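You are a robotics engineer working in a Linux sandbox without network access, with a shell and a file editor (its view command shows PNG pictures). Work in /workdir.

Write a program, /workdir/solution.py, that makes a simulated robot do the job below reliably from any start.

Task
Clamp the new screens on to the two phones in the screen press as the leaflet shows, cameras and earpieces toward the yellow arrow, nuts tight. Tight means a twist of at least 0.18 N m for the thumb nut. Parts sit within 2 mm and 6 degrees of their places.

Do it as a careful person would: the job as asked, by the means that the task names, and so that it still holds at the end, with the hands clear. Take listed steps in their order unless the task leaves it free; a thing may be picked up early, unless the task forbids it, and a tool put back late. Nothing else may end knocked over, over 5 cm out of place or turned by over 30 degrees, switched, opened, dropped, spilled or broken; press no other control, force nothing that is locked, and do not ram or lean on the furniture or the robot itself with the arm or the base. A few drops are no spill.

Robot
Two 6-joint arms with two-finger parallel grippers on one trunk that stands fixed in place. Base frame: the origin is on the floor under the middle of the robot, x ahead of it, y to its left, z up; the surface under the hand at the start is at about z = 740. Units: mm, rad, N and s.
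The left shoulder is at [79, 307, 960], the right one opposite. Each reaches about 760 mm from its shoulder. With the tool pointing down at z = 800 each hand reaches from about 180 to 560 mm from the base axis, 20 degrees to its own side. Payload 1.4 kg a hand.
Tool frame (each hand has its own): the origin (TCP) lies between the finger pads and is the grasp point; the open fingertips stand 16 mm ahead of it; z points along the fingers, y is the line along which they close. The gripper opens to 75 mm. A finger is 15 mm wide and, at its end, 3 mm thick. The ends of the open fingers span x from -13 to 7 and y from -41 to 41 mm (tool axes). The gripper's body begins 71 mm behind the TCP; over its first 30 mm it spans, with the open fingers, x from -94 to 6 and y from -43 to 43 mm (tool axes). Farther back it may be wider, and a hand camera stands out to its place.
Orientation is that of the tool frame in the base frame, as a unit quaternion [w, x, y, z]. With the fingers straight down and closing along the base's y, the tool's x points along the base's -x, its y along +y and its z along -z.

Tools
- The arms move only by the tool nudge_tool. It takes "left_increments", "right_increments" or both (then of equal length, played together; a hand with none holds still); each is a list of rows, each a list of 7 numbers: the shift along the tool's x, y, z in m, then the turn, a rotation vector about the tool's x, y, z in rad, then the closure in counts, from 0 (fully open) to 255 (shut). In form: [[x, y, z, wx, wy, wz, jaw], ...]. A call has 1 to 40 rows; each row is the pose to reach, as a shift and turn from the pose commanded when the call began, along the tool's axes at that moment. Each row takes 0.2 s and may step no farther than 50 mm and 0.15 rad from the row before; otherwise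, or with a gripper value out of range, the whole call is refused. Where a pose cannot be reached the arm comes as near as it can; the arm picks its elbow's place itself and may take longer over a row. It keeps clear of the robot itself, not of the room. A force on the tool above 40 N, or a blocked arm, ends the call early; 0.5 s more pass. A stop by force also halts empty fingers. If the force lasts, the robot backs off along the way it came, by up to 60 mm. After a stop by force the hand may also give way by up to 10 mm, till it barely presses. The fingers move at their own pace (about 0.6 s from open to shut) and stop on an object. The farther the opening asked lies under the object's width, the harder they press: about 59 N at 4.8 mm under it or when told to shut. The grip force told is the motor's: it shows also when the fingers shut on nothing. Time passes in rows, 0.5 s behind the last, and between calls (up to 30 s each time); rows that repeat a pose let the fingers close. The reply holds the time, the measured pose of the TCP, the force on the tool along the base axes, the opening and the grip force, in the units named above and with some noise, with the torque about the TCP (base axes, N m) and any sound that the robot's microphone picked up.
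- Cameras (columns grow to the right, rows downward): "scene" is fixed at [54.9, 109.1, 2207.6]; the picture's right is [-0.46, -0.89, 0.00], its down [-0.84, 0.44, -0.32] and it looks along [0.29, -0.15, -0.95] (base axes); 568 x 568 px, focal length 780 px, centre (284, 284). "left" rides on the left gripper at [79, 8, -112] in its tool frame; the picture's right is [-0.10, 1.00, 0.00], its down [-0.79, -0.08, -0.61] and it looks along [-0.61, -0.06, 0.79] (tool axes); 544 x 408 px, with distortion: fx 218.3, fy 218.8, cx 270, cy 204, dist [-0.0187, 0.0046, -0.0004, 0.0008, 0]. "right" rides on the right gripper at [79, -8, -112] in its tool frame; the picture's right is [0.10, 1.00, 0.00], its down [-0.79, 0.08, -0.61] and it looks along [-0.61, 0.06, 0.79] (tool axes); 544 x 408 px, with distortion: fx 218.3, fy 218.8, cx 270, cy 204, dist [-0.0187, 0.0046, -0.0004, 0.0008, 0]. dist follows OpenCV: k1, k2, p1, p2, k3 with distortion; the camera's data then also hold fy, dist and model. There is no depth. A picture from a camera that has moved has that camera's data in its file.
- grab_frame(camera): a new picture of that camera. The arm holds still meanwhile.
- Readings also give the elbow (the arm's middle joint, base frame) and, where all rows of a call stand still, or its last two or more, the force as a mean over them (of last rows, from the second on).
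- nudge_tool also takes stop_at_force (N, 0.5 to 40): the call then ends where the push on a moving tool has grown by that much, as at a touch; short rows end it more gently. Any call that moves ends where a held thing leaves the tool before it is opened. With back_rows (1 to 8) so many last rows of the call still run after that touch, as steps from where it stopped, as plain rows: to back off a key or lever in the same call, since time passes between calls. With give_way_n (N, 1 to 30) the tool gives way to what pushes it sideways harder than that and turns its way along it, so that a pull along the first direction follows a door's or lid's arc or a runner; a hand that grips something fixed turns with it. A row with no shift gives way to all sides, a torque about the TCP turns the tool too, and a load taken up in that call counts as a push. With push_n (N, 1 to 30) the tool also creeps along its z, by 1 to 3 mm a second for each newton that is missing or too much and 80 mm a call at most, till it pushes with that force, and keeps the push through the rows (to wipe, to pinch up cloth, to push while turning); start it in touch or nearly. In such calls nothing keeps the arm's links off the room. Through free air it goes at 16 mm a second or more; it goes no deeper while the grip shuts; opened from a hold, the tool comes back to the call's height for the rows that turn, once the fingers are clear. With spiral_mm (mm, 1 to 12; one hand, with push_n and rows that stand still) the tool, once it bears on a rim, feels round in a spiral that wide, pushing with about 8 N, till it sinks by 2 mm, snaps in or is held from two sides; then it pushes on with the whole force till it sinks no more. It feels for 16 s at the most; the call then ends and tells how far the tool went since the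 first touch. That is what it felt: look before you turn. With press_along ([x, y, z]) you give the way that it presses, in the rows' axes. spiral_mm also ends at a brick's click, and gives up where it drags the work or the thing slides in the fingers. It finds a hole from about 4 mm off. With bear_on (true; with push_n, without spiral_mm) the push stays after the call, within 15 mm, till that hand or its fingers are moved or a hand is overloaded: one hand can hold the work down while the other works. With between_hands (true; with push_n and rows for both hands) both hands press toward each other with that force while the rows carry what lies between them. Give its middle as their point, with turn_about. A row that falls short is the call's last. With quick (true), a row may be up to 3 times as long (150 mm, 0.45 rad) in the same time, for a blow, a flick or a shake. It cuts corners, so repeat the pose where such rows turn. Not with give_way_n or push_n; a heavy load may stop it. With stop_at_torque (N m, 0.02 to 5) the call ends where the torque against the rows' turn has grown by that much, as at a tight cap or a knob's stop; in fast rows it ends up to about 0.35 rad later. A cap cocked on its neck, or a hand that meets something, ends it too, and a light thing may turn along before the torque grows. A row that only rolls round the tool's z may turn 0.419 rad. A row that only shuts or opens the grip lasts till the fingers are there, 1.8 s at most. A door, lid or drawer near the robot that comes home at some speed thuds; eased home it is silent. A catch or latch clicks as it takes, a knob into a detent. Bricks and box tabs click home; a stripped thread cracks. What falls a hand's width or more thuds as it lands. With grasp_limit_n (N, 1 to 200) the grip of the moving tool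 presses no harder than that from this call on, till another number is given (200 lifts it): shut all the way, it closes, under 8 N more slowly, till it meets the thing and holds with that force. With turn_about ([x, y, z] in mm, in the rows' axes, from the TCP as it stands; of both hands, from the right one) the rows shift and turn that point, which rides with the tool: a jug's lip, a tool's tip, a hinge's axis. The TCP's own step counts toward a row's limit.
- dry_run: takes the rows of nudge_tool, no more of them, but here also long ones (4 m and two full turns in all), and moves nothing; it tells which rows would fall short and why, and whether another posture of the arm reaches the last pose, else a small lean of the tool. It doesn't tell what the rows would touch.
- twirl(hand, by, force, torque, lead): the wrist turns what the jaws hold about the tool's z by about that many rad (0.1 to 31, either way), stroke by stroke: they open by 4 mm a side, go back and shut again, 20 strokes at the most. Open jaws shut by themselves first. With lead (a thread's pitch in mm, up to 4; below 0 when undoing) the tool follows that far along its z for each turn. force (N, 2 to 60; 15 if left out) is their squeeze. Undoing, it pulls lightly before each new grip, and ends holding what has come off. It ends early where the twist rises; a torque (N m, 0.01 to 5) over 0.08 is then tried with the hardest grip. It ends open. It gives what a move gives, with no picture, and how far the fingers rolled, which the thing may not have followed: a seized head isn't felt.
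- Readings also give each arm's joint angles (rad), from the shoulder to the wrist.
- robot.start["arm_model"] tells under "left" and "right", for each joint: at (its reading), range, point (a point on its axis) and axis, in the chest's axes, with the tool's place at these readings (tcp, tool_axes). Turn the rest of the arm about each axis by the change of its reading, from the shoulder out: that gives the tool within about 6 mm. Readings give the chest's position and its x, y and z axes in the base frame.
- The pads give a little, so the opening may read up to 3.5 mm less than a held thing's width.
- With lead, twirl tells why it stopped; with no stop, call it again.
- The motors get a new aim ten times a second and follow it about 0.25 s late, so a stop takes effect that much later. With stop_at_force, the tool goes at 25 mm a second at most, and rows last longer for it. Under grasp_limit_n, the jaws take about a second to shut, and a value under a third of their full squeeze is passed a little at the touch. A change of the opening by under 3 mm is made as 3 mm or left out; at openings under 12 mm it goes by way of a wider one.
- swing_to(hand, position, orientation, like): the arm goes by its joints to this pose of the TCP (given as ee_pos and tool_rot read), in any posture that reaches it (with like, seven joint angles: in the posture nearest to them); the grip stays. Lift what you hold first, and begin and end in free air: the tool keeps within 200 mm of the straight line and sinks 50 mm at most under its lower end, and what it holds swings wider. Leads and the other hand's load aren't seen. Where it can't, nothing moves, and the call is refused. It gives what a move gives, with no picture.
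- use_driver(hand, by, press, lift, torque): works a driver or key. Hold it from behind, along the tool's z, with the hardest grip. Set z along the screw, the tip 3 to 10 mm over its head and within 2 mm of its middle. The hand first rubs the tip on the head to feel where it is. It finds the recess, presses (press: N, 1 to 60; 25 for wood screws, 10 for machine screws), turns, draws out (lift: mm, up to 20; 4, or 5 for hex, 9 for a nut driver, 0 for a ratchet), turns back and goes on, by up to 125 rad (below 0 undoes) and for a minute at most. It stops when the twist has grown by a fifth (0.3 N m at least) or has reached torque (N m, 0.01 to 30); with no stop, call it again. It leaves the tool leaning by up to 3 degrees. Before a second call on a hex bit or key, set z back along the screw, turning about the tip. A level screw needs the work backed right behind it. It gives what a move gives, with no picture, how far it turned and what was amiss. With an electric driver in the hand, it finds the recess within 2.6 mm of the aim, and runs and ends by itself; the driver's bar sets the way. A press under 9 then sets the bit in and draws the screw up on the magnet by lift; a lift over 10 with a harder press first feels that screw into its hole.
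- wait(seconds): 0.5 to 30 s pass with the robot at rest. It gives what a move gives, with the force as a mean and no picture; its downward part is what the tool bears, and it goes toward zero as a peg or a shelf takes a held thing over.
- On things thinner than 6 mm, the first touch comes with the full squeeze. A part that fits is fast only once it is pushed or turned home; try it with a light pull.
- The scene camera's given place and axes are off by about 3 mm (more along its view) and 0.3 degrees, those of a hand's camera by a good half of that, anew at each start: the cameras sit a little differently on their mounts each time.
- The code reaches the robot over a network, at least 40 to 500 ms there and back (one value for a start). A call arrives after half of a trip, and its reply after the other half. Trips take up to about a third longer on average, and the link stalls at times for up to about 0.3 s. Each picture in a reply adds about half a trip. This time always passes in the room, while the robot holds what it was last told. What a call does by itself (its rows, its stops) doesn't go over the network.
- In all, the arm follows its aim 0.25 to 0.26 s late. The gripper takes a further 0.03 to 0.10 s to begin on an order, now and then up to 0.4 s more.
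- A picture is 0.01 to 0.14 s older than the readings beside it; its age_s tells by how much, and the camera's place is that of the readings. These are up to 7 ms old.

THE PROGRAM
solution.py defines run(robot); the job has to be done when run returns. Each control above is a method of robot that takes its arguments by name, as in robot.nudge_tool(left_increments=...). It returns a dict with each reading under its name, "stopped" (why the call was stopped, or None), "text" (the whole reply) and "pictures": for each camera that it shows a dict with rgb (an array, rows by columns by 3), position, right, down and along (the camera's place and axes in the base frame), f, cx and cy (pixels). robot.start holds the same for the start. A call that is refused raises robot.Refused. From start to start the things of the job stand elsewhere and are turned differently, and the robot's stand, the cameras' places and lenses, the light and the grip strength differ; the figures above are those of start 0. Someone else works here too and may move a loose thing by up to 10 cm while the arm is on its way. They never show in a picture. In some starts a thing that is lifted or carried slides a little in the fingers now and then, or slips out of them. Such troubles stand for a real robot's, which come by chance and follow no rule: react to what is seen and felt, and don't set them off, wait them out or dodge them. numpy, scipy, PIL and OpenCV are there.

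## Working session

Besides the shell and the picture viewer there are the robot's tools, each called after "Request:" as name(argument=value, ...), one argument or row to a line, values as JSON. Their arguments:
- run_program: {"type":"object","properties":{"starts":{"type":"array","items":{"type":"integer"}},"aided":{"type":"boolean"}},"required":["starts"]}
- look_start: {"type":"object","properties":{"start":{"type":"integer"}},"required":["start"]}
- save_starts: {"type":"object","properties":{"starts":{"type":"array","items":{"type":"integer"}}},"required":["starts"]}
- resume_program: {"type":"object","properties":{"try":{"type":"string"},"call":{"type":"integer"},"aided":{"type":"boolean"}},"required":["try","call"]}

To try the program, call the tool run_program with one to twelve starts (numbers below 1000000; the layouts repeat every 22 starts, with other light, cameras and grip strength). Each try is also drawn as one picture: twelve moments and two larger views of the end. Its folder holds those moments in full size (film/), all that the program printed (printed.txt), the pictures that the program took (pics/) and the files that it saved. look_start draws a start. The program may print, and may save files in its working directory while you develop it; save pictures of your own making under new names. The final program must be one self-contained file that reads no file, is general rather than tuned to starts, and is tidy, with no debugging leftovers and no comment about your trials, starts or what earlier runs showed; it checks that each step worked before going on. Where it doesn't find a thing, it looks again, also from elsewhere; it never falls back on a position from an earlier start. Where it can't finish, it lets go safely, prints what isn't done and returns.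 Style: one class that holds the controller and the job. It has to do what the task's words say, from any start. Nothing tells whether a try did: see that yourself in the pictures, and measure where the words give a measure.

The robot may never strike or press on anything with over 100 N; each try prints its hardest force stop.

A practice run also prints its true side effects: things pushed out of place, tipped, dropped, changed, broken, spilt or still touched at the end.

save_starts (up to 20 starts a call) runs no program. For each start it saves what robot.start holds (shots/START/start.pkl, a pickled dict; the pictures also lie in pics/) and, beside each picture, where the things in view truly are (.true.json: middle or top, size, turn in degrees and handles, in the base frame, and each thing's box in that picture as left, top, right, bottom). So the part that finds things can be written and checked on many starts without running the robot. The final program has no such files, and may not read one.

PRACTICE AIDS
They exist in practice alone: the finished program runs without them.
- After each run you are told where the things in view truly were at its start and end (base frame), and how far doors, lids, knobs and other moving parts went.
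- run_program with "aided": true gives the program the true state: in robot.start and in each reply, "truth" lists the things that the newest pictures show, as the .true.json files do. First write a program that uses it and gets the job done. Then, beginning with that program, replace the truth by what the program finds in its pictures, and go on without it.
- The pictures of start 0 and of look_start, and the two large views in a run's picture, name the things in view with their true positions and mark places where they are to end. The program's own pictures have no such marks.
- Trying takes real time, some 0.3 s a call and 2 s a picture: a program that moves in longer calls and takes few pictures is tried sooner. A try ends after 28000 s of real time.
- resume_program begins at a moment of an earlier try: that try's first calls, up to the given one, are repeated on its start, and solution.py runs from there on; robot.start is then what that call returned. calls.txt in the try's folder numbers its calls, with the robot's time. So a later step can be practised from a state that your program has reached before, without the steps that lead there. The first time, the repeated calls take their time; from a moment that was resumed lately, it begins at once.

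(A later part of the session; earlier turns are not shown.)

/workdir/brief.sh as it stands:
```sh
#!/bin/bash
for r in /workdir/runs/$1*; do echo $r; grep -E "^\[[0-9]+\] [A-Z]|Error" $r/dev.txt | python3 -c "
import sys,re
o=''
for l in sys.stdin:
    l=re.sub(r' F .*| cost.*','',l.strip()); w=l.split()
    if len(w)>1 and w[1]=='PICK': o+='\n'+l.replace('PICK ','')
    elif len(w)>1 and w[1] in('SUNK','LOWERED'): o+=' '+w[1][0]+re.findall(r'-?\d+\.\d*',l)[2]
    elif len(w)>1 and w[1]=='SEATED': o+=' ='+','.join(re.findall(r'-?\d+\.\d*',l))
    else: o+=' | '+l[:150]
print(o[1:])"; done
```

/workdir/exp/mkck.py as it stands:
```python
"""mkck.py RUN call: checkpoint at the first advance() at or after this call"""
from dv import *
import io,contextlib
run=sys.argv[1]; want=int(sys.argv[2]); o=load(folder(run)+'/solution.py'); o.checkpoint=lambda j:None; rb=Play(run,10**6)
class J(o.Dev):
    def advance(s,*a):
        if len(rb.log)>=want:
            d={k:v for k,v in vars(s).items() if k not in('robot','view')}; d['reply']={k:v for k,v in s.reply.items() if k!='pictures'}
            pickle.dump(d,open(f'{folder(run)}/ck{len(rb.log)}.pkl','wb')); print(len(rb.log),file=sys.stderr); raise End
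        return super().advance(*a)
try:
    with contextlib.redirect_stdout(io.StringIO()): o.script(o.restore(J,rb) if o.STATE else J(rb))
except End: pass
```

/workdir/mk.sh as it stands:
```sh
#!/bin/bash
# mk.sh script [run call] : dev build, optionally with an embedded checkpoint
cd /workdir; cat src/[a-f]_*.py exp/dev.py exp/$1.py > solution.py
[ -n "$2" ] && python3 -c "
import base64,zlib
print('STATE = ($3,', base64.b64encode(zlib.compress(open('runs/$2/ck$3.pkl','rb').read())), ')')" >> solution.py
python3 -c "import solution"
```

```bash
cat /tmp/mrun.txt
```

```text
034_11 27:0/99 60:0/91 [0.82]
034_13 27:1/98 - 67:90/78 - - 74:91/83 - 80:91/81 82:91/88 [0.67] 99:1/95
034_15 29:14/93 31:14/95
034_6 20:1/95 30:62/86 32:62/85 34:62/90 36:63/91 38:65/89 [0.78] 52:2/95
034_9 - 29:74/95 31:74/99 33:74/91 - - - 41:73/94 [0.71] 61:0/97
035_41 27:14/95
035_74 29:1/95 70:0/94
035_78 20:1/98
035_80 29:15/94 32:14/97
037_0 - 29:73/93 31:73/93 33:72/90 35:72/92 37:73/90 - 41:72/88 [0.84] 89:0/98
037_11 52:1/90
037_13 27:0/98 66:21/83
037_3 27:0/96
037_6 25:12/97
037_7 - 27:90/86 - - 33:90/86 [0.64] 49:1/98
037_9 - 59:90/82 [0.72] 102:1/97 - - - 143:5/73 - - - 151:0/90
039_0 29:0/97
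039_1 25:1/92 - 69:90/92 [0.85] 83:1/96
039_10 27:1/90 33:0/97
039_14 29:0/97
039_17 29:0/98 - 68:167/87 343:179/94 345:179/87 348:180/91 350:180/90
039_2 27:13/93
039_20 21:1/99
039_21 31:0/95 - 75:90/71 - - - - - 88:90/83 90:90/92 [0.45] - - -
039_4 20:1/98
039_5 - 29:168/91 31:164/93
043_21 - - 7:90/71 [0.47] - - - - 19:90/76 [0.62] - - - - - - 39:90/80
045_1 53:67/94 55:67/93 57:67/93 59:67/93 61:67/95 63:68/93 65:67/94 - - 71:67/90 - - - -
```

```bash
cd /workdir && python3 exp/mkck.py 045_start1 50; grep -B1 "TROUBLE.*fell short" runs/045*/dev.txt | grep -v "^--" | cut -c10-140; ./mk.sh x9 045_start6 149
```

```text
start12/dev.txt-[278]       drive l 18 want [  94  105 -197   88    2   94] miss [-95 -99 185 -82   2 -94] sag [ 0  1 -1 -2  3  0]
start12/dev.txt:[278] TROUBLE the left arm fell short
start12/dev.txt-[287]       drive l 18 want [  94  103 -193   90   -2   96] miss [ -93 -103  193  -93    2  -89] sag [ 1  1 -1 -2  
start12/dev.txt:[287] TROUBLE the left arm fell short
start12/dev.txt-[304]       drive r 26 want [  259    18   377  -464    55 -1196] miss [ -1 -17 -16  26   7  -2] sag [-1 -6 -6  3  
start12/dev.txt:[304] TROUBLE the right arm fell short
start19/dev.txt-[317]       drive r 13 want [ -33  165 -520  443   -5  279] miss [  20  132 -191   22   95 -442] sag [ 0  1 -2 -3  
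start19/dev.txt:[317] TROUBLE the right arm fell short
start2/dev.txt-[271]       drive r 25 want [  284    33   380  -477    46 -1139] miss [  0 -35 -17  51   6  -1] sag [ 0 -6 -1  0  4
start2/dev.txt:[271] TROUBLE the right arm fell short51
```

Request:
resume_program(
  try="045_start6",
  call=149,
  aided=true,
)

```text
start 6: the program ran to its end; ended at 1028 s after 350 calls; force stops 0; side effects: none; picture: runs/046_start6/film.png
truly, at the start (base frame, mm): screen press middle [420.0, -162.0, 765.0], turned -8.0 degrees; blue phone mould middle [502.0, -5.0, 745.0], turned -96.0 degrees; screenless blue phone middle [417.0, 127.0, 748.0], turned -90.0 degrees; black phone screen middle [569.0, 128.0, 746.0], turned -90.0 degrees; pressure pad middle [314.0, 19.0, 738.0], turned -112.0 degrees; pressure bar middle [203.0, -136.0, 739.0], turned -1.0 degrees; red phone mould middle [419.0, -314.0, 745.0], turned -99.0 degrees; screenless red phone middle [247.0, -412.0, 748.0], turned -98.0 degrees; white phone screen middle [398.0, -434.0, 746.0], turned -98.0 degrees; pressure pad middle [221.0, -281.0, 738.0], turned -98.0 degrees; pressure bar middle [291.0, -128.0, 739.0], turned -1.0 degrees; thumb nut middle [579.0, -104.0, 742.0], turned -106.0 degrees; thumb nut middle [547.0, -174.0, 742.0], turned -90.0 degrees; thumb nut middle [560.0, -322.0, 742.0], turned -163.0 degrees; thumb nut middle [439.0, -530.0, 742.0], turned 34.0 degrees; beige parts mat middle [322.0, -423.0, 740.0], turned -98.0 degrees
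truly, at the end (base frame, mm): screen press middle [420.0, -162.0, 765.0], turned -8.0 degrees; blue phone mould middle [374.0, -157.0, 759.0], turned -8.0 degrees; screenless blue phone middle [374.0, -156.0, 759.0], turned -8.0 degrees; black phone screen middle [374.0, -156.0, 764.0], turned -8.0 degrees; pressure pad middle [465.0, -169.0, 769.0], turned 172.0 degrees; pressure bar middle [374.0, -156.0, 777.0], turned -8.0 degrees; red phone mould middle [465.0, -169.0, 759.0], turned -8.0 degrees; screenless red phone middle [466.0, -169.0, 759.0], turned -8.0 degrees; white phone screen middle [466.0, -170.0, 764.0], turned -8.0 degrees; pressure pad middle [374.0, -156.0, 769.0], turned -8.0 degrees; pressure bar middle [465.0, -169.0, 777.0], turned -8.0 degrees; thumb nut middle [477.0, -90.0, 796.0], turned -50.0 degrees; thumb nut middle [386.0, -77.0, 796.0], turned -115.0 degrees; thumb nut middle [454.0, -248.0, 796.0], turned -176.0 degrees; thumb nut middle [363.0, -235.0, 796.0], turned 116.0 degrees; beige parts mat middle [322.0, -423.0, 740.0], turned -98.0 degrees
truly, parts that move: return box right front ear turns from 90 (shut) to 0 (open) degrees: 0 at the start, 0 to 0 on the way, 0 at the end; return box inner wall turns from 90 (shut) to 0 (open) degrees: 0 at the start, 0 to 0 on the way, 0 at the end
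Trying again: the fingers missed the white screen.
Trying again: the right arm fell short.
Both screens are clamped on, and all four nuts are tight.
calls 350 real 767 cpu 60
```

```bash
cd /workdir && ./brief.sh 046 | sed 's/ =[-0-9.,]*//' | cut -c1-200 | grep "TROUB\|DRAG"; grep -E "^\[[0-9]\] +(PICK|servo)" runs/046_start6/dev.txt; cat exp/txt.py; python3 exp/txt.py 045_start12 279 304 | cut -c1-330; python3 exp/txt.py 045_start19 317 | cut -c1-330;  grep -E "^\[(27[3-9]|28[0-2]|29[5-9]|30[0-6])\] +(PICK|TROU|DRAG|DROP|servo)" runs/045_start12/dev.txt | cut -c1-120
```

```text
[2] white screen right lean -5 | [39] TROUBLE the fingers missed the white screen | [43] DRAG white screen [ 522.5 -250.6  732.1] [25.  0.] | [55] DRAG white screen [ 535.2 -249.2  732.1] [60.6 35. ]
[178] bar right lean 5 S-3.9 L1. | [200] DRAG bar [ 199.2 -139.9  734. ] [50.  0.]
[210] bar right lean -10 | [211] TROUBLE the right arm fell short
[2] PICK white screen right lean -5 cost 16 [-0.9  0.  16.8] at [ 526.  -255.9  740.2]
[6]    servo tool [-0.  -2.3 -3.   0.2 -0.2  0.2] 3.8
[8]    servo tool [ 0.7  0.3 -3.4 -0.4  0.2  0.2] 4.2
import sys,pickle,glob
r=sys.argv[1]; st,L=pickle.load(open(glob.glob(f'/workdir/runs/{r}')[0]+'/log.pkl','rb'))
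for k in map(int,sys.argv[2:]):
    n,a,c=L[k-1]; t=c if isinstance(c,str) else c['text']
    print(k,n,[l[:420] for l in t.splitlines() if not any(l.startswith(p) for p in('left_','right_','clock','chest'))])
279 nudge_tool ["left joints allow a turn about the tool's z of: [0.524, -0.524]"]
304 nudge_tool ["right hand out of reach, approached as far as the arm can: row 26 (row 26: the arm would meet the robot's body; short by 3.0 mm and 0.0 rad)", "right joints allow a turn about the tool's z of: [2.967, -0.349]"]
317 nudge_tool ["right hand out of reach, approached as far as the arm can: row 6 (row 6: the arm can't take that pose from this posture; short by 3.0 mm and 0.017 rad)", "right joints allow a turn about the tool's z of: [2.269, -1.92]"]
[277]    servo tool [ 1.3  0.8 -0.5 -0.1  0.2  0. ] 0.4
[278] TROUBLE the left arm fell short
[279] DRAG bar [ 192.3 -131.6  739.8] [50.  0.]
[295]    servo tool [ 1.4  1.4  0.2 -0.4  0.5  0.1] 0.5
[303] PICK bar right lean 5 cost 10 [-0.9  0.  18.5] at [ 228.6 -132.8  740.3]
[304] TROUBLE the right arm fell short
[305] PICK bar right lean 5 cost 16 [-0.9  0.  18.5] at [ 228.6 -132.8  740.3]
```

```bash
cd /workdir && cat mk.sh && ./mk.sh x9 045_start1 51 && wc -l solution.py src/*.py
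```

```text
#!/bin/bash
# mk.sh script [run call] : dev build, optionally with an embedded checkpoint
cd /workdir; cat src/[a-f]_*.py exp/dev.py exp/$1.py > solution.py
[ -n "$2" ] && python3 -c "
import base64,zlib
print('STATE = ($3,', base64.b64encode(zlib.compress(open('runs/$2/ck$3.pkl','rb').read())), ')')" >> solution.py
python3 -c "import solution"
  1857 solution.py
   305 src/a_head.py
   163 src/b_map.py
   409 src/c_see.py
   198 src/d_move.py
   485 src/e_job.py
   218 src/f_nut.py
  3635 total
```

Request:
resume_program(
  try="045_start1",
  call=51,
)

```text
start 1: the program ran to its end; ended at 799 s after 348 calls; force stops 0; side effects: none; picture: runs/047_start1/film.png
truly, at the start (base frame, mm): screen press middle [402.0, -222.0, 773.0], turned -108.0 degrees; blue phone mould middle [486.0, -87.0, 753.0], turned -103.0 degrees; screenless blue phone middle [365.0, 64.0, 756.0], turned -109.0 degrees; black phone screen middle [509.0, 14.0, 754.0], turned -109.0 degrees; pressure pad middle [320.0, -35.0, 746.0], turned 78.0 degrees; pressure bar middle [199.0, -189.0, 747.0], turned -14.0 degrees; red phone mould middle [381.0, -387.0, 753.0], turned -105.0 degrees; screenless red phone middle [183.0, -513.0, 756.0], turned -93.0 degrees; white phone screen middle [335.0, -520.0, 754.0], turned -93.0 degrees; pressure pad middle [212.0, -352.0, 746.0], turned 71.0 degrees; pressure bar middle [263.0, -197.0, 747.0], turned -15.0 degrees; thumb nut middle [563.0, -258.0, 750.0], turned -25.0 degrees; thumb nut middle [601.0, -141.0, 750.0], turned 163.0 degrees; thumb nut middle [615.0, -438.0, 750.0], turned 153.0 degrees; thumb nut middle [521.0, -473.0, 750.0], turned -90.0 degrees; brown parts mat middle [437.0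, 39.0, 748.0], turned -109.0 degrees
truly, at the end (base frame, mm): screen press middle [402.0, -222.0, 773.0], turned -108.0 degrees; blue phone mould middle [416.0, -178.0, 767.0], turned -108.0 degrees; screenless blue phone middle [416.0, -178.0, 767.0], turned -107.0 degrees; black phone screen middle [416.0, -179.0, 772.0], turned -108.0 degrees; pressure pad middle [415.0, -178.0, 777.0], turned 72.0 degrees; pressure bar middle [388.0, -265.0, 785.0], turned -107.0 degrees; red phone mould middle [388.0, -266.0, 767.0], turned -108.0 degrees; screenless red phone middle [388.0, -266.0, 767.0], turned -108.0 degrees; white phone screen middle [387.0, -266.0, 772.0], turned -107.0 degrees; pressure pad middle [388.0, -266.0, 777.0], turned 72.0 degrees; pressure bar middle [416.0, -178.0, 785.0], turned -108.0 degrees; thumb nut middle [493.0, -202.0, 804.0], turned -151.0 degrees; thumb nut middle [340.0, -154.0, 804.0], turned 146.0 degrees; thumb nut middle [465.0, -290.0, 804.0], turned 147.0 degrees; thumb nut middle [312.0, -242.0, 804.0], turned 179.0 degrees; beige parts mat middle [259.0, -516.0, 748.0], turned -93.0 degrees
truly, parts that move: return box inner wall turns from 90 (shut) to 0 (open) degrees: 0 at the start, 0 to 0 on the way, 0 at the end
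Both screens are clamped on, and all four nuts are tight.
calls 348 real 819 cpu 63
```

```bash
cd /workdir && cat src/a_head.py src/b_map.py
```

```text
"""Clamps new screens on to two phones in a screen press.

The arms' readings are off by degrees, so the hand cameras do the measuring: outlines of
the parts are fitted to the pictures, and one Kalman filter joins the fits into a map of
the parts and a model of each arm's errors. Units are mm, rad and N. Poses are 4 x 4
matrices; a part's x runs along it toward the arrow, and z = 0 is its underside.
"""
import itertools
from functools import partial
from types import SimpleNamespace

import cv2
import numpy as np
from numpy.linalg import inv, norm, solve
from scipy.optimize import linear_sum_assignment
from scipy.spatial.transform import Rotation

DEG = np.pi / 180
ORIGIN = (0, 0, 0)

# The press.
PLATE_TOP, BRACKET_TOP, POST_TOP, POST_X, BAY_Y = 14.0, 35.0, 62.7, 80.0, 46.0
RISER, BAR_TOP, THREAD_TOP, PITCH = 11.0, 48.3, 54.3, 1.0

# Colours as limits on log(red / green), log(blue / green) and brightness.
WOOD = np.array([140.0, 110.0, 76.0])
COLOURS = {
    "red": ((0.6, -0.5, 5), (9, 0.5, 999)),
    "blue": ((-9, 0.28, 5), (-0.22, 9, 999)),
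    "green": ((-9, -0.8, 5), (-0.25, 0.08, 999)),
    "board": ((-9, -0.8, 5), (-0.01, 0.2, 110)),
    "cream": ((-0.08, -0.62, 50), (0.25, -0.06, 999)),
    "yellow": ((-0.05, -9, 5), (0.6, -0.56, 999)),
    "slate": ((-0.2, -0.17, 18), (0.13, 0.25, 110)),
    "black": ((-0.26, -0.22, 0), (0.2, 0.38, 75)),
    "grey": ((-0.13, -0.18, 40), (0.12, 0.2, 999)),
    "white": ((-0.13, -0.15, 70), (0.12, 0.2, 999)),
    "wood": ((0.12, -0.62, 40), (0.4, -0.2, 999)),
}


def frame(shift=(0, 0, 0), turn=(0, 0, 0)):
    pose = np.eye(4)
    pose[:3, :3] = cv2.Rodrigues(np.array(turn, float))[0]
    pose[:3, 3] = shift
    return pose


def unpack(step):
    return frame(step[:3], step[3:])


def pack(pose):
    return np.r_[pose[:3, 3], Rotation.from_matrix(pose[:3, :3]).as_rotvec()]


def spin(angle):
    return frame(turn=(0, 0, angle))


def raised(pose, height):
    return frame((0, 0, height)) @ pose


def heading(pose):
    return np.arctan2(pose[1, 0], pose[0, 0])


def is_upright(pose):
    return pose[2, 2] > 0.75


def apply(pose, points):
    return np.asarray(points) @ pose[:3, :3].T + pose[:3, 3]


def adjoint(pose):
    """Takes a small motion in the pose's own axes to the axes of its parent."""
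    matrix = np.zeros((6, 6))
    matrix[:3, :3] = matrix[3:, 3:] = pose[:3, :3]
    matrix[:3, 3:] = np.cross(pose[:3, 3], pose[:3, :3].T).T
    return matrix


def spread(x, y, z, roll, pitch, yaw):
    """Six lengths and angles, the angles given in degrees."""
    return np.array([x, y, z, roll * DEG, pitch * DEG, yaw * DEG])


# The arm: where each joint sits on the link before it, and its axis.
LINKS = [((0, 0, 0), 2), ((20, 0, 0), 1), ((0, 0, 264), 1), ((245, 0, 60), 1), ((74, 0, 0), 2), ((0, 0, 0), 0)]
FLANGE = frame((166.3, 0, -44), (0, np.pi / 2, 0))
UPPER_ARM, FOREARM, STRAIGHT = 264.0, np.hypot(245, 60), np.arctan2(60, 245) - np.pi / 2


def forward(shoulder, joints):
    """The tool's pose, and the motion that each joint gives (columns, base frame)."""
    pose, origins, axes = frame(shoulder), [], []
    for (shift, axis), angle in zip(LINKS, joints):
        pose = pose @ frame(shift, np.eye(3)[axis] * angle)
        origins.append(pose[:3, 3])
        axes.append(pose[:3, axis])
    return pose @ FLANGE, np.c_[np.cross(origins, axes), axes].T


def inverse(shoulder, pose):
    """Joint angles for a tool pose; the elbow comes out straight where it is too far."""
    wrist = (pose @ inv(FLANGE))[:3, 3] - shoulder
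    swing = np.arctan2(wrist[1], wrist[0])
    hand = spin(-swing) @ pose
    side, pitch = np.arcsin(np.clip(hand[1, 2], -1, 1)), np.arctan2(-hand[2, 2], hand[0, 2])
    out, up = norm(wrist[:2]) - 20 - 74 * np.cos(pitch), wrist[2] + 74 * np.sin(pitch)
    bend = np.arccos(np.clip((out**2 + up**2 - UPPER_ARM**2 - FOREARM**2) / (2 * UPPER_ARM * FOREARM), -1, 1))
    lift = np.arctan2(out, up) - np.arctan2(FOREARM * np.sin(bend), UPPER_ARM + FOREARM * np.cos(bend))
    elbow = bend + STRAIGHT
    rest = spin(-side) @ frame(turn=(0, -pitch, 0)) @ hand
    return np.array([swing, lift, elbow, pitch - lift - elbow, side, np.arctan2(rest[2, 1], rest[1, 1])])


def hand_pose(point, yaw=0.0, lean=0.0):
    """Fingers down, then leaning so that they point forward, then turned about the vertical."""
    return frame(point, (0, 0, yaw)) @ frame(turn=(0, np.pi - lean, 0))


def box(x0, x1, y0, y1):
    (x0, x1), (y0, y1) = sorted((x0, x1)), sorted((y0, y1))
    return np.array([[x0, y0], [x1, y0], [x1, y1], [x0, y1]], float)


def rounded(half_x, half_y, radius):
    corners = np.repeat([(1, 1), (-1, 1), (-1, -1), (1, -1)], 5, axis=0) * [half_x - radius, half_y - radius]
    angles = (np.arange(4)[:, None] + np.linspace(0, 1, 5)).ravel() * np.pi / 2
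    return corners + radius * np.c_[np.cos(angles), np.sin(angles)]


def disc(x, y, radius, sides=12):
    angles = np.arange(sides) * 2 * np.pi / sides
    return (x, y) + radius / np.cos(np.pi / sides) * np.c_[np.cos(angles), np.sin(angles)]


def prism(outline, bottom, top, colour=None, hole=False, noise=1.0):
    """A convex piece of a part, with points along its upper edge. Without a colour it only hides others."""
    points, along = [], []
    corners = outline[::-1] if hole else outline
    for start, side in zip(corners, np.roll(corners, -1, 0) - corners):
        count = max(1, round(norm(side) ** 0.75 / 1.5))
        points += [(*(start + side * (i + 0.5) / count), top) for i in range(count)]
        along += [(*(side / norm(side)), 0)] * count
    return SimpleNamespace(outline=outline, bottom=bottom, top=top, colour=colour, hole=hole, noise=noise,
                           points=np.array(points), along=np.array(along),
                           corners=np.array([(x, y, z) for x, y in outline for z in (bottom, top)]))


def contours(piece, eye):
    """Points and directions of a piece's rim toward the eye, of its other rim, and of the lines where its walls turn away."""
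    other = piece.points - (0, 0, piece.top - piece.bottom)
    way = 1 if 2 * eye[2] > piece.top + piece.bottom else -1
    sides = np.roll(piece.outline, -1, 0) - piece.outline
    facing = ((eye[:2] - piece.outline) * sides[:, ::-1]) @ (1, -1) > 0
    lines = np.reshape([(*piece.outline[i], z, 0, 0, -1 if facing[i] else 1)
                        for i in np.flatnonzero(facing != np.roll(facing, 1))
                        for z in np.arange(piece.bottom + 1.5, piece.top - 1, 1.6)], (-1, 6))
    return np.vstack([*(piece.points, other)[::way], lines[:, :3]]), np.vstack([way * piece.along] * 2 + [lines[:, 3:]])


def mark(outline, height, colour, noise=1.0):
    return prism(outline, height, height, colour, noise=noise)


def holes(places, radius, height, colour):
    return [prism(disc(x, 0, radius), height, height, colour, hole=True) for x in places]


def press_shape():
    paint = PLATE_TOP + 0.2
    return [prism(box(-99.9, 99.9, -89.7, 89.7), 0, PLATE_TOP - 0.5, "slate"),
            mark(box(-65, 65, 31, 61), paint, "blue"),
            mark(box(-65, 65, -61, -31), paint, "red"),
            mark(np.array([[70.3, -13.1], [92.5, 0], [70.3, 13.1]]), paint, "yellow"),
            *[prism(disc(x, y, 3), PLATE_TOP, POST_TOP) for x in (POST_X, -POST_X) for y in (BAY_Y, -BAY_Y)]]


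def mould_shape(colour):
    pieces = [prism(rounded(92.1, 18, 5), 0, 8, colour), *holes((POST_X, -POST_X), 3.5, 8, colour)]
    for x, y in itertools.product((1, -1), repeat=2):
        pieces += [prism(box(45.5 * x, 63.5 * x, 18 * y, 32.5 * y), 0, 8),
                   prism(box(45.5 * x, 63.5 * x, 29.8 * y, 32.5 * y), 8, 21, colour),
                   prism(box(60.8 * x, 63.5 * x, 14.5 * y, 32.5 * y), 8, 21, colour)]
    return pieces


def phone_shape(colour):
    return [prism(rounded(59, 28, 6.5), 0, 6.4), mark(rounded(58.2, 27.1, 6), 6.45, "cream", 1.2),
            mark(rounded(56.2, 25.1, 4), 6.5, "board", 1.2), mark(box(-42.6, 24.6, -23, 23), 6.5, colour, 1.2),
            mark(box(29.3, 50.6, -2.5, 20), 6.5, "white")]


def screen_shape(colour):
    display = [mark(box(-53.7, 47.7, -25.05, 25.05), 2.7, "black")] if colour == "white" else []
    return [prism(rounded(59, 28, 6.7), 0.6, 2.7, colour), *display]


def pad_shape():
    return [prism(rounded(59, 28, 7), 0, 7.2, "green")]


def bar_shape():
    return [prism(rounded(92, 15, 5), 0, 10, "grey"), *holes((POST_X, -POST_X), 3.5, 10, "grey")]


def nut_shape():
    return [prism(disc(0, 0, 13.65, 32), 4.8, 16, "yellow"), prism(disc(0, 0, 6.7), 0, 4.8, "yellow"),
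            *holes((0,), 3.3, 16, "yellow"), *holes((0,), 3.3, 0, "yellow")]


# The block under each phone and screen, and its share of the mat; both are made higher, so that no finger is set on them.
TRAY = [prism(box(-48, 48, -16, 16), 0, RISER + 3.7), prism(box(-78, 78, -46, 46), 0, 3 + 3.7)]

# A finger's corners in the tool frame (y outward from its pad), and the lines that outline it.
FINGER = np.array([(7, 0, 16), (7, 2.8, 16), (7.1, 7.6, -11.3), (6.9, 23.3, -48.1), (15.6, 17.6, -62),
                   (-7.3, 0, 14.5), (-36, 0, -27), (15, 0, -70)])
FINGER_LINES = [(1, 2, 8), (2, 3, 16), (3, 4, 5), (6, 5, 16)]
RACK = np.array([(26.8, -30, -74.1), (26.8, 30, -74.1)])


def lattice(low, high, pitch):
    axes = [np.linspace(a, b, int(np.ceil((b - a) / pitch)) + 1) for a, b in zip(low, high)]
    return np.array(list(itertools.product(*axes)))


# Points that fill a finger, and the rest of the hand with its camera.
FINGER_POINTS = np.vstack([lattice((-7.3 - 0.68 * (16 - z), 0, z), (7, np.interp(-z, (-16, 11, 48), (2.8, 7.6, 23)), z), 6)
                           for z in (16, 12, 8, 3, -3, -11, -20, -30, -40, -50, -60)])
CAMERA = (79, 0, -112)
BODY_POINTS = np.vstack([lattice((-94, -46, -101), (10, 46, -71), 12), lattice((-84, -40, -200), (-4, 40, -101), 25),
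                         lattice((0, -12, -124), (65, 12, -108), 10),
                         apply(frame(CAMERA, (0, -0.66, 0)), lattice((-14, -22, -19), (14, 22, 9), 10))])
SIGHT_LINE = np.linspace((0, 0, 14), CAMERA, 30)

# The platform that the arms stand on.
PLATFORM = np.array([(-80, -440, 780), (168, 440, 853)])
PLATFORM_POINTS = lattice(PLATFORM[0], PLATFORM[1] + 3, 20)


def box_distance(points, low, high):
    beyond = np.maximum(low - points, points - high)
    return norm(np.maximum(beyond, 0), axis=1) + np.minimum(beyond.max(1), 0)


def eased(rows):
    """Shares of a move, row by row, that starts and ends gently."""
    return (1 - np.cos(np.linspace(0, np.pi, int(np.ceil(rows)) + 1)[1:])) / 2


def blend(start, end, share):
    step = pack(inv(start) @ end)
    return start @ unpack(share * step)


def project(picture, points):
    """Pixels of points given in the camera's frame."""
    x, y = np.moveaxis(points[..., :2] / np.maximum(points[..., 2:], 5), -1, 0)
    k1, k2, p1, p2, k3 = picture.get("dist", np.zeros(5))
    r = np.minimum(x * x + y * y, 4)
    bulge = 1 + r * (k1 + r * (k2 + r * k3)) + 2 * np.clip(p1 * y + p2 * x, -0.01, 0.01)
    return np.stack([picture["f"] * (x * bulge + p2 * r) + picture["cx"] - 0.5,
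                     picture.get("fy", picture["f"]) * (y * bulge + p1 * r) + picture["cy"] - 0.5], -1)


def sample(image, pixels, how=cv2.INTER_LINEAR):
    pixels = pixels.astype(np.float32)
    if pixels.ndim == 2:
        return sample(image, pixels[None], how)[0]
    return cv2.remap(image, pixels[..., 0], pixels[..., 1], how)


def limits(colour):
    bounds = np.array(COLOURS[colour], np.float32)
    bounds[:, 2] = np.log(bounds[:, 2] + 2) / 4
    return bounds


def belongs(tints, bounds):
    """How surely (0 to 1) each tint lies within a colour's limits."""
    margin = np.minimum(tints - bounds[..., 0, :], bounds[..., 1, :] - tints)
    return np.clip(0.5 + np.minimum(np.minimum(margin[..., 0], margin[..., 1]), margin[..., 2]) / 0.1, 0, 1)


def contrast(inner, outer):
    step = norm(inner - outer, axis=-1)
    return step / (step + 0.12 * norm(inner + outer, axis=-1) + 0.005)


def fill(image, pixels, value):
    cv2.fillPoly(image, [np.round(pixels * 8).astype(np.int32)], value, shift=3)


def hull(pixels):
    return cv2.convexHull(pixels.astype(np.float32))[:, 0]


def select(edges, chosen):
    return SimpleNamespace(**{name: values[chosen] for name, values in vars(edges).items()})


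class ScreenPressJob:
    """Finds the parts, drives both arms and stacks the two bays of the press."""

    ARM_ERROR = spread(1.5, 1.5, 1.5, 0.3, 0.3, 0.3)
    TABLE_SLACK = spread(4, 4, 0.3, 0.2, 0.2, 3)
    GRIP_SLACK, FREE_SLACK = spread(0.4, 0.15, 2.5, 1, 4, 0.25), spread(2, 2, 2.5, 4, 4, 2)
    FRICTION = np.array([4, 14, 5, 7, 8, 7]) * 1e-3
    SIDESTEP = np.array([9, 0, 0, 0, -22, 20]) * 1e-3
    STIFFNESS = np.array([80, 80, 80, 10, 10, 10]) * 1e3
    JOINT_LOW = np.array([-1.5, -1.4, STRAIGHT + 0.3, -1.46, -1.46, -1.98])
    JOINT_HIGH = np.array([1.5, 1.9, 1.41, 1.46, 1.46, 1.98])
    CRUISE = 85.0
    TIP_HEIGHT = {"mould": 1.5, "phone": -0.5, "screen": -0.3, "pad": 1.3, "bar": 2.0, "nut": 5.0}
    SQUEEZE = {"mould": 40, "phone": 18, "screen": 10, "pad": 12, "bar": 45, "nut": 25}
    # How a dropped part may lie: its roll in degrees, and in how many directions that is tried.
    TUMBLES = {"mould": ((15, 2), (40, 2), (65, 2), (90, 2), (180, 1)), "bar": ((20, 2), (45, 2), (90, 1)),
               "nut": ((32, 8), (90, 12), (180, 1))}
    NUT_SQUEEZE, NUT_TORQUE = 50, 0.38
    MOST_LEAN = {"mould": 35, "phone": 40, "screen": 40, "pad": 40, "bar": 35, "nut": 35}

    def __init__(self, robot):
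        self.robot, self.reply = robot, robot.start
        self.nodes, self.cov = [], np.zeros((0, 0))
        self.floor = self.add_node(None, np.eye(4), np.zeros(6))
        self.table = self.add_node(self.floor, frame((0, 0, 740)), spread(0, 0, 7, 0.1, 0.1, 0))
        self.arms, self.things, self.fixtures, self.spots = [], [], [], []
        self.wall, self.berth = -380.0, 5.0
        self.add_arm("right", -1)
        self.add_arm("left", 1)
        self.press = self.add_thing("press", press_shape())
        self.phones = [self.add_thing("phone", phone_shape(c), c, RISER) for c in ("blue", "red")]
        self.moulds = [self.add_thing("mould", mould_shape(c), c) for c in ("blue", "red")]
        self.pads = [self.add_thing("pad", pad_shape()) for _ in range(2)]
        white_screen, self.black_screen = [self.add_thing("screen", screen_shape(c), c, RISER) for c in ("white", "black")]
        self.screens = [self.black_screen, white_screen]
        self.bars = [self.add_thing("bar", bar_shape()) for _ in range(2)]
        self.nuts = [self.add_thing("nut", nut_shape()) for _ in range(4)]

    # The map: a tree of frames whose errors share one covariance.

    def add_states(self, sigmas):
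        first = len(self.cov)
        self.cov = np.pad(self.cov, (0, len(sigmas)))
        self.cov[first:, first:] = np.diag(np.square(sigmas))
        return slice(first, len(self.cov))

    def add_node(self, parent, local, sigmas, arm=None):
        node = SimpleNamespace(number=len(self.nodes), parent=parent, local=local, arm=arm, kind=None,
                               states=self.add_states(sigmas))
        self.nodes.append(node)
        return node

    def add_arm(self, name, side):
        """An arm with unknown errors, which add up to a few mm only in front of its shoulder."""
        arm = SimpleNamespace(name=name, side=side, shoulder=np.array([60, 300 * side, 960.0]),
                              errors=np.zeros(12), sag=np.zeros(6), gains=None, held=None, jaw=0,
                              anchored=False, parked=False, surveyed=False)
        arm.states = self.add_states(np.array([0.8, 1, 1, 3, 3, 3, 0, 0.7, 0.7, 2.5, 2.5, 2.5]) * DEG)
        arm.command = self.read_pose(arm)
        arm.mounts = [inv(arm.command) @ self.camera_pose(self.reply["pictures"][name])]
        arm.foot = self.add_node(self.floor, frame(arm.shoulder), spread(15, 15, 15, 0.3, 0.3, 0))
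        arm.tool = self.add_node(arm.foot, np.eye(4), self.ARM_ERROR, arm)
        arm.camera = self.add_node(arm.tool, arm.mounts[0], spread(1.8, 1.8, 2.5, 0.15, 0.15, 0.15))
        arm.joints = inverse(ORIGIN, hand_pose((290, 0, -80)))
        self.arms.append(arm)
        self.fuse(arm.tool, self.floor, np.diag([1, 1, 1, 0, 0, 0]) / 2.5**2, np.zeros(6))
        self.note_joints(arm, inverse(arm.shoulder, arm.command))

    def add_thing(self, kind, pieces, colour="", rest=0.0):
        thing = self.add_node(self.table, np.eye(4), np.zeros(6))
        vars(thing).update(kind=kind, name=f"{colour} {kind}".strip(), pieces=pieces, rest=rest,
                           size=np.r_[2 * pieces[0].outline.max(0), pieces[0].top], middle=pieces[0].corners.mean(0),
                           corners=np.vstack([piece.corners for piece in pieces]), last=None, stances=[],
                           found=False, known=False, tumbled=False, done=False, tight=False)
        self.things.append(thing)
        return thing

    def add_tray(self, thing):
        """Maps what a phone or screen lies on."""
        for piece in TRAY:
            fixture = self.add_node(thing, frame((0, 0, -RISER)), np.zeros(6))
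            vars(fixture).update(pieces=[piece], size=np.ptp(piece.corners, axis=0), corners=piece.corners, found=True)
            self.attach(fixture, self.table)
            self.fixtures.append(fixture)

    def read_pose(self, arm):
        w, x, y, z = self.reply[f"{arm.name}_tool_rot"]
        return frame(self.reply[f"{arm.name}_ee_pos"], Rotation.from_quat([x, y, z, w]).as_rotvec())

    def opening(self, arm):
        return self.reply[f"{arm.name}_gripper_width"]

    @staticmethod
    def camera_pose(picture):
        axes = np.array([picture["right"], picture["down"], picture["along"]]).T
        return frame(picture["position"], Rotation.from_matrix(axes).as_rotvec())

    @staticmethod
    def error_terms(arm, joints):
        """How an arm's offsets and its give under its own weight add to its joint angles."""
        pose, motions = forward(arm.shoulder, joints)
        centre = apply(pose, (-44, 0, -130))
        drop = -(motions[2] + np.cross(motions[3:].T, centre)[:, 2]) / 300
        return np.c_[np.eye(6), np.diag(drop - [0, 1, 1, 0, 0, 0])]

    def locate(self, node):
        """A frame's pose in the base frame, and how each state moves it."""
        if node.parent is not None:
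            base, jacobian = self.locate(node.parent)
        else:
            base, jacobian = np.eye(4), np.zeros((6, len(self.cov)))
        if node.arm is not None:
            arm = node.arm
            terms = self.error_terms(arm, arm.joints)
            tool, motions = forward(ORIGIN, arm.joints + terms @ arm.errors)
            jacobian[:, arm.states] = adjoint(base) @ motions @ terms
            base = base @ tool
        pose = base @ node.local
        jacobian[:, node.states] += adjoint(pose)
        return pose, jacobian

    def pose(self, node):
        return self.locate(node)[0]

    def relate(self, node, other):
        """The node's pose in the other's frame, and how each state moves it in its own axes."""
        (pose, jacobian), (base, base_jacobian) = self.locate(node), self.locate(other)
        return inv(base) @ pose, adjoint(inv(pose)) @ (jacobian - base_jacobian)

    def attach(self, node, parent):
        change = np.eye(len(self.cov))
        node.local, change[node.states] = self.relate(node, parent)
        node.parent, self.cov = parent, change @ self.cov @ change.T

    def loosen(self, node, sigmas, keep=1.0):
        """Makes a frame less certain. A nut is round, so its frame is never turned."""
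        self.cov[node.states] *= keep
        self.cov[:, node.states] *= keep
        self.cov[node.states, node.states] += np.diag(np.square(sigmas) * (1, 1, 1, 1, 1, node.kind != "nut"))

    def fuse(self, node, other, information, pull):
        """Takes in a measurement of the node's pose in the other's frame, in information form."""
        before, jacobian = self.relate(node, other)
        link = self.cov @ jacobian.T
        prior = jacobian @ link
        gain = link @ inv(np.eye(6) + information @ prior)
        goal = before @ unpack(jacobian @ gain @ pull)
        for _ in range(2):
            step = link @ solve(prior + 1e-12 * np.eye(6), pack(inv(self.relate(node, other)[0]) @ goal))
            for each in self.nodes:
                each.local = each.local @ unpack(step[each.states])
            for arm in self.arms:
                arm.errors = arm.errors + step[arm.states]
        self.cov = self.cov - gain @ information @ link.T
        self.cov = (self.cov + self.cov.T) / 2

    def note_joints(self, arm, joints):
        """Takes in new joint readings; the unexplained part of the arm's error fades as it moves."""
        keep = 0.93 * np.exp(-norm(joints - arm.joints) / 0.1)
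        arm.joints = joints
        arm.tool.local = unpack(keep * pack(arm.tool.local))
        self.loosen(arm.tool, self.ARM_ERROR * np.sqrt(1 - keep**2), keep)
```

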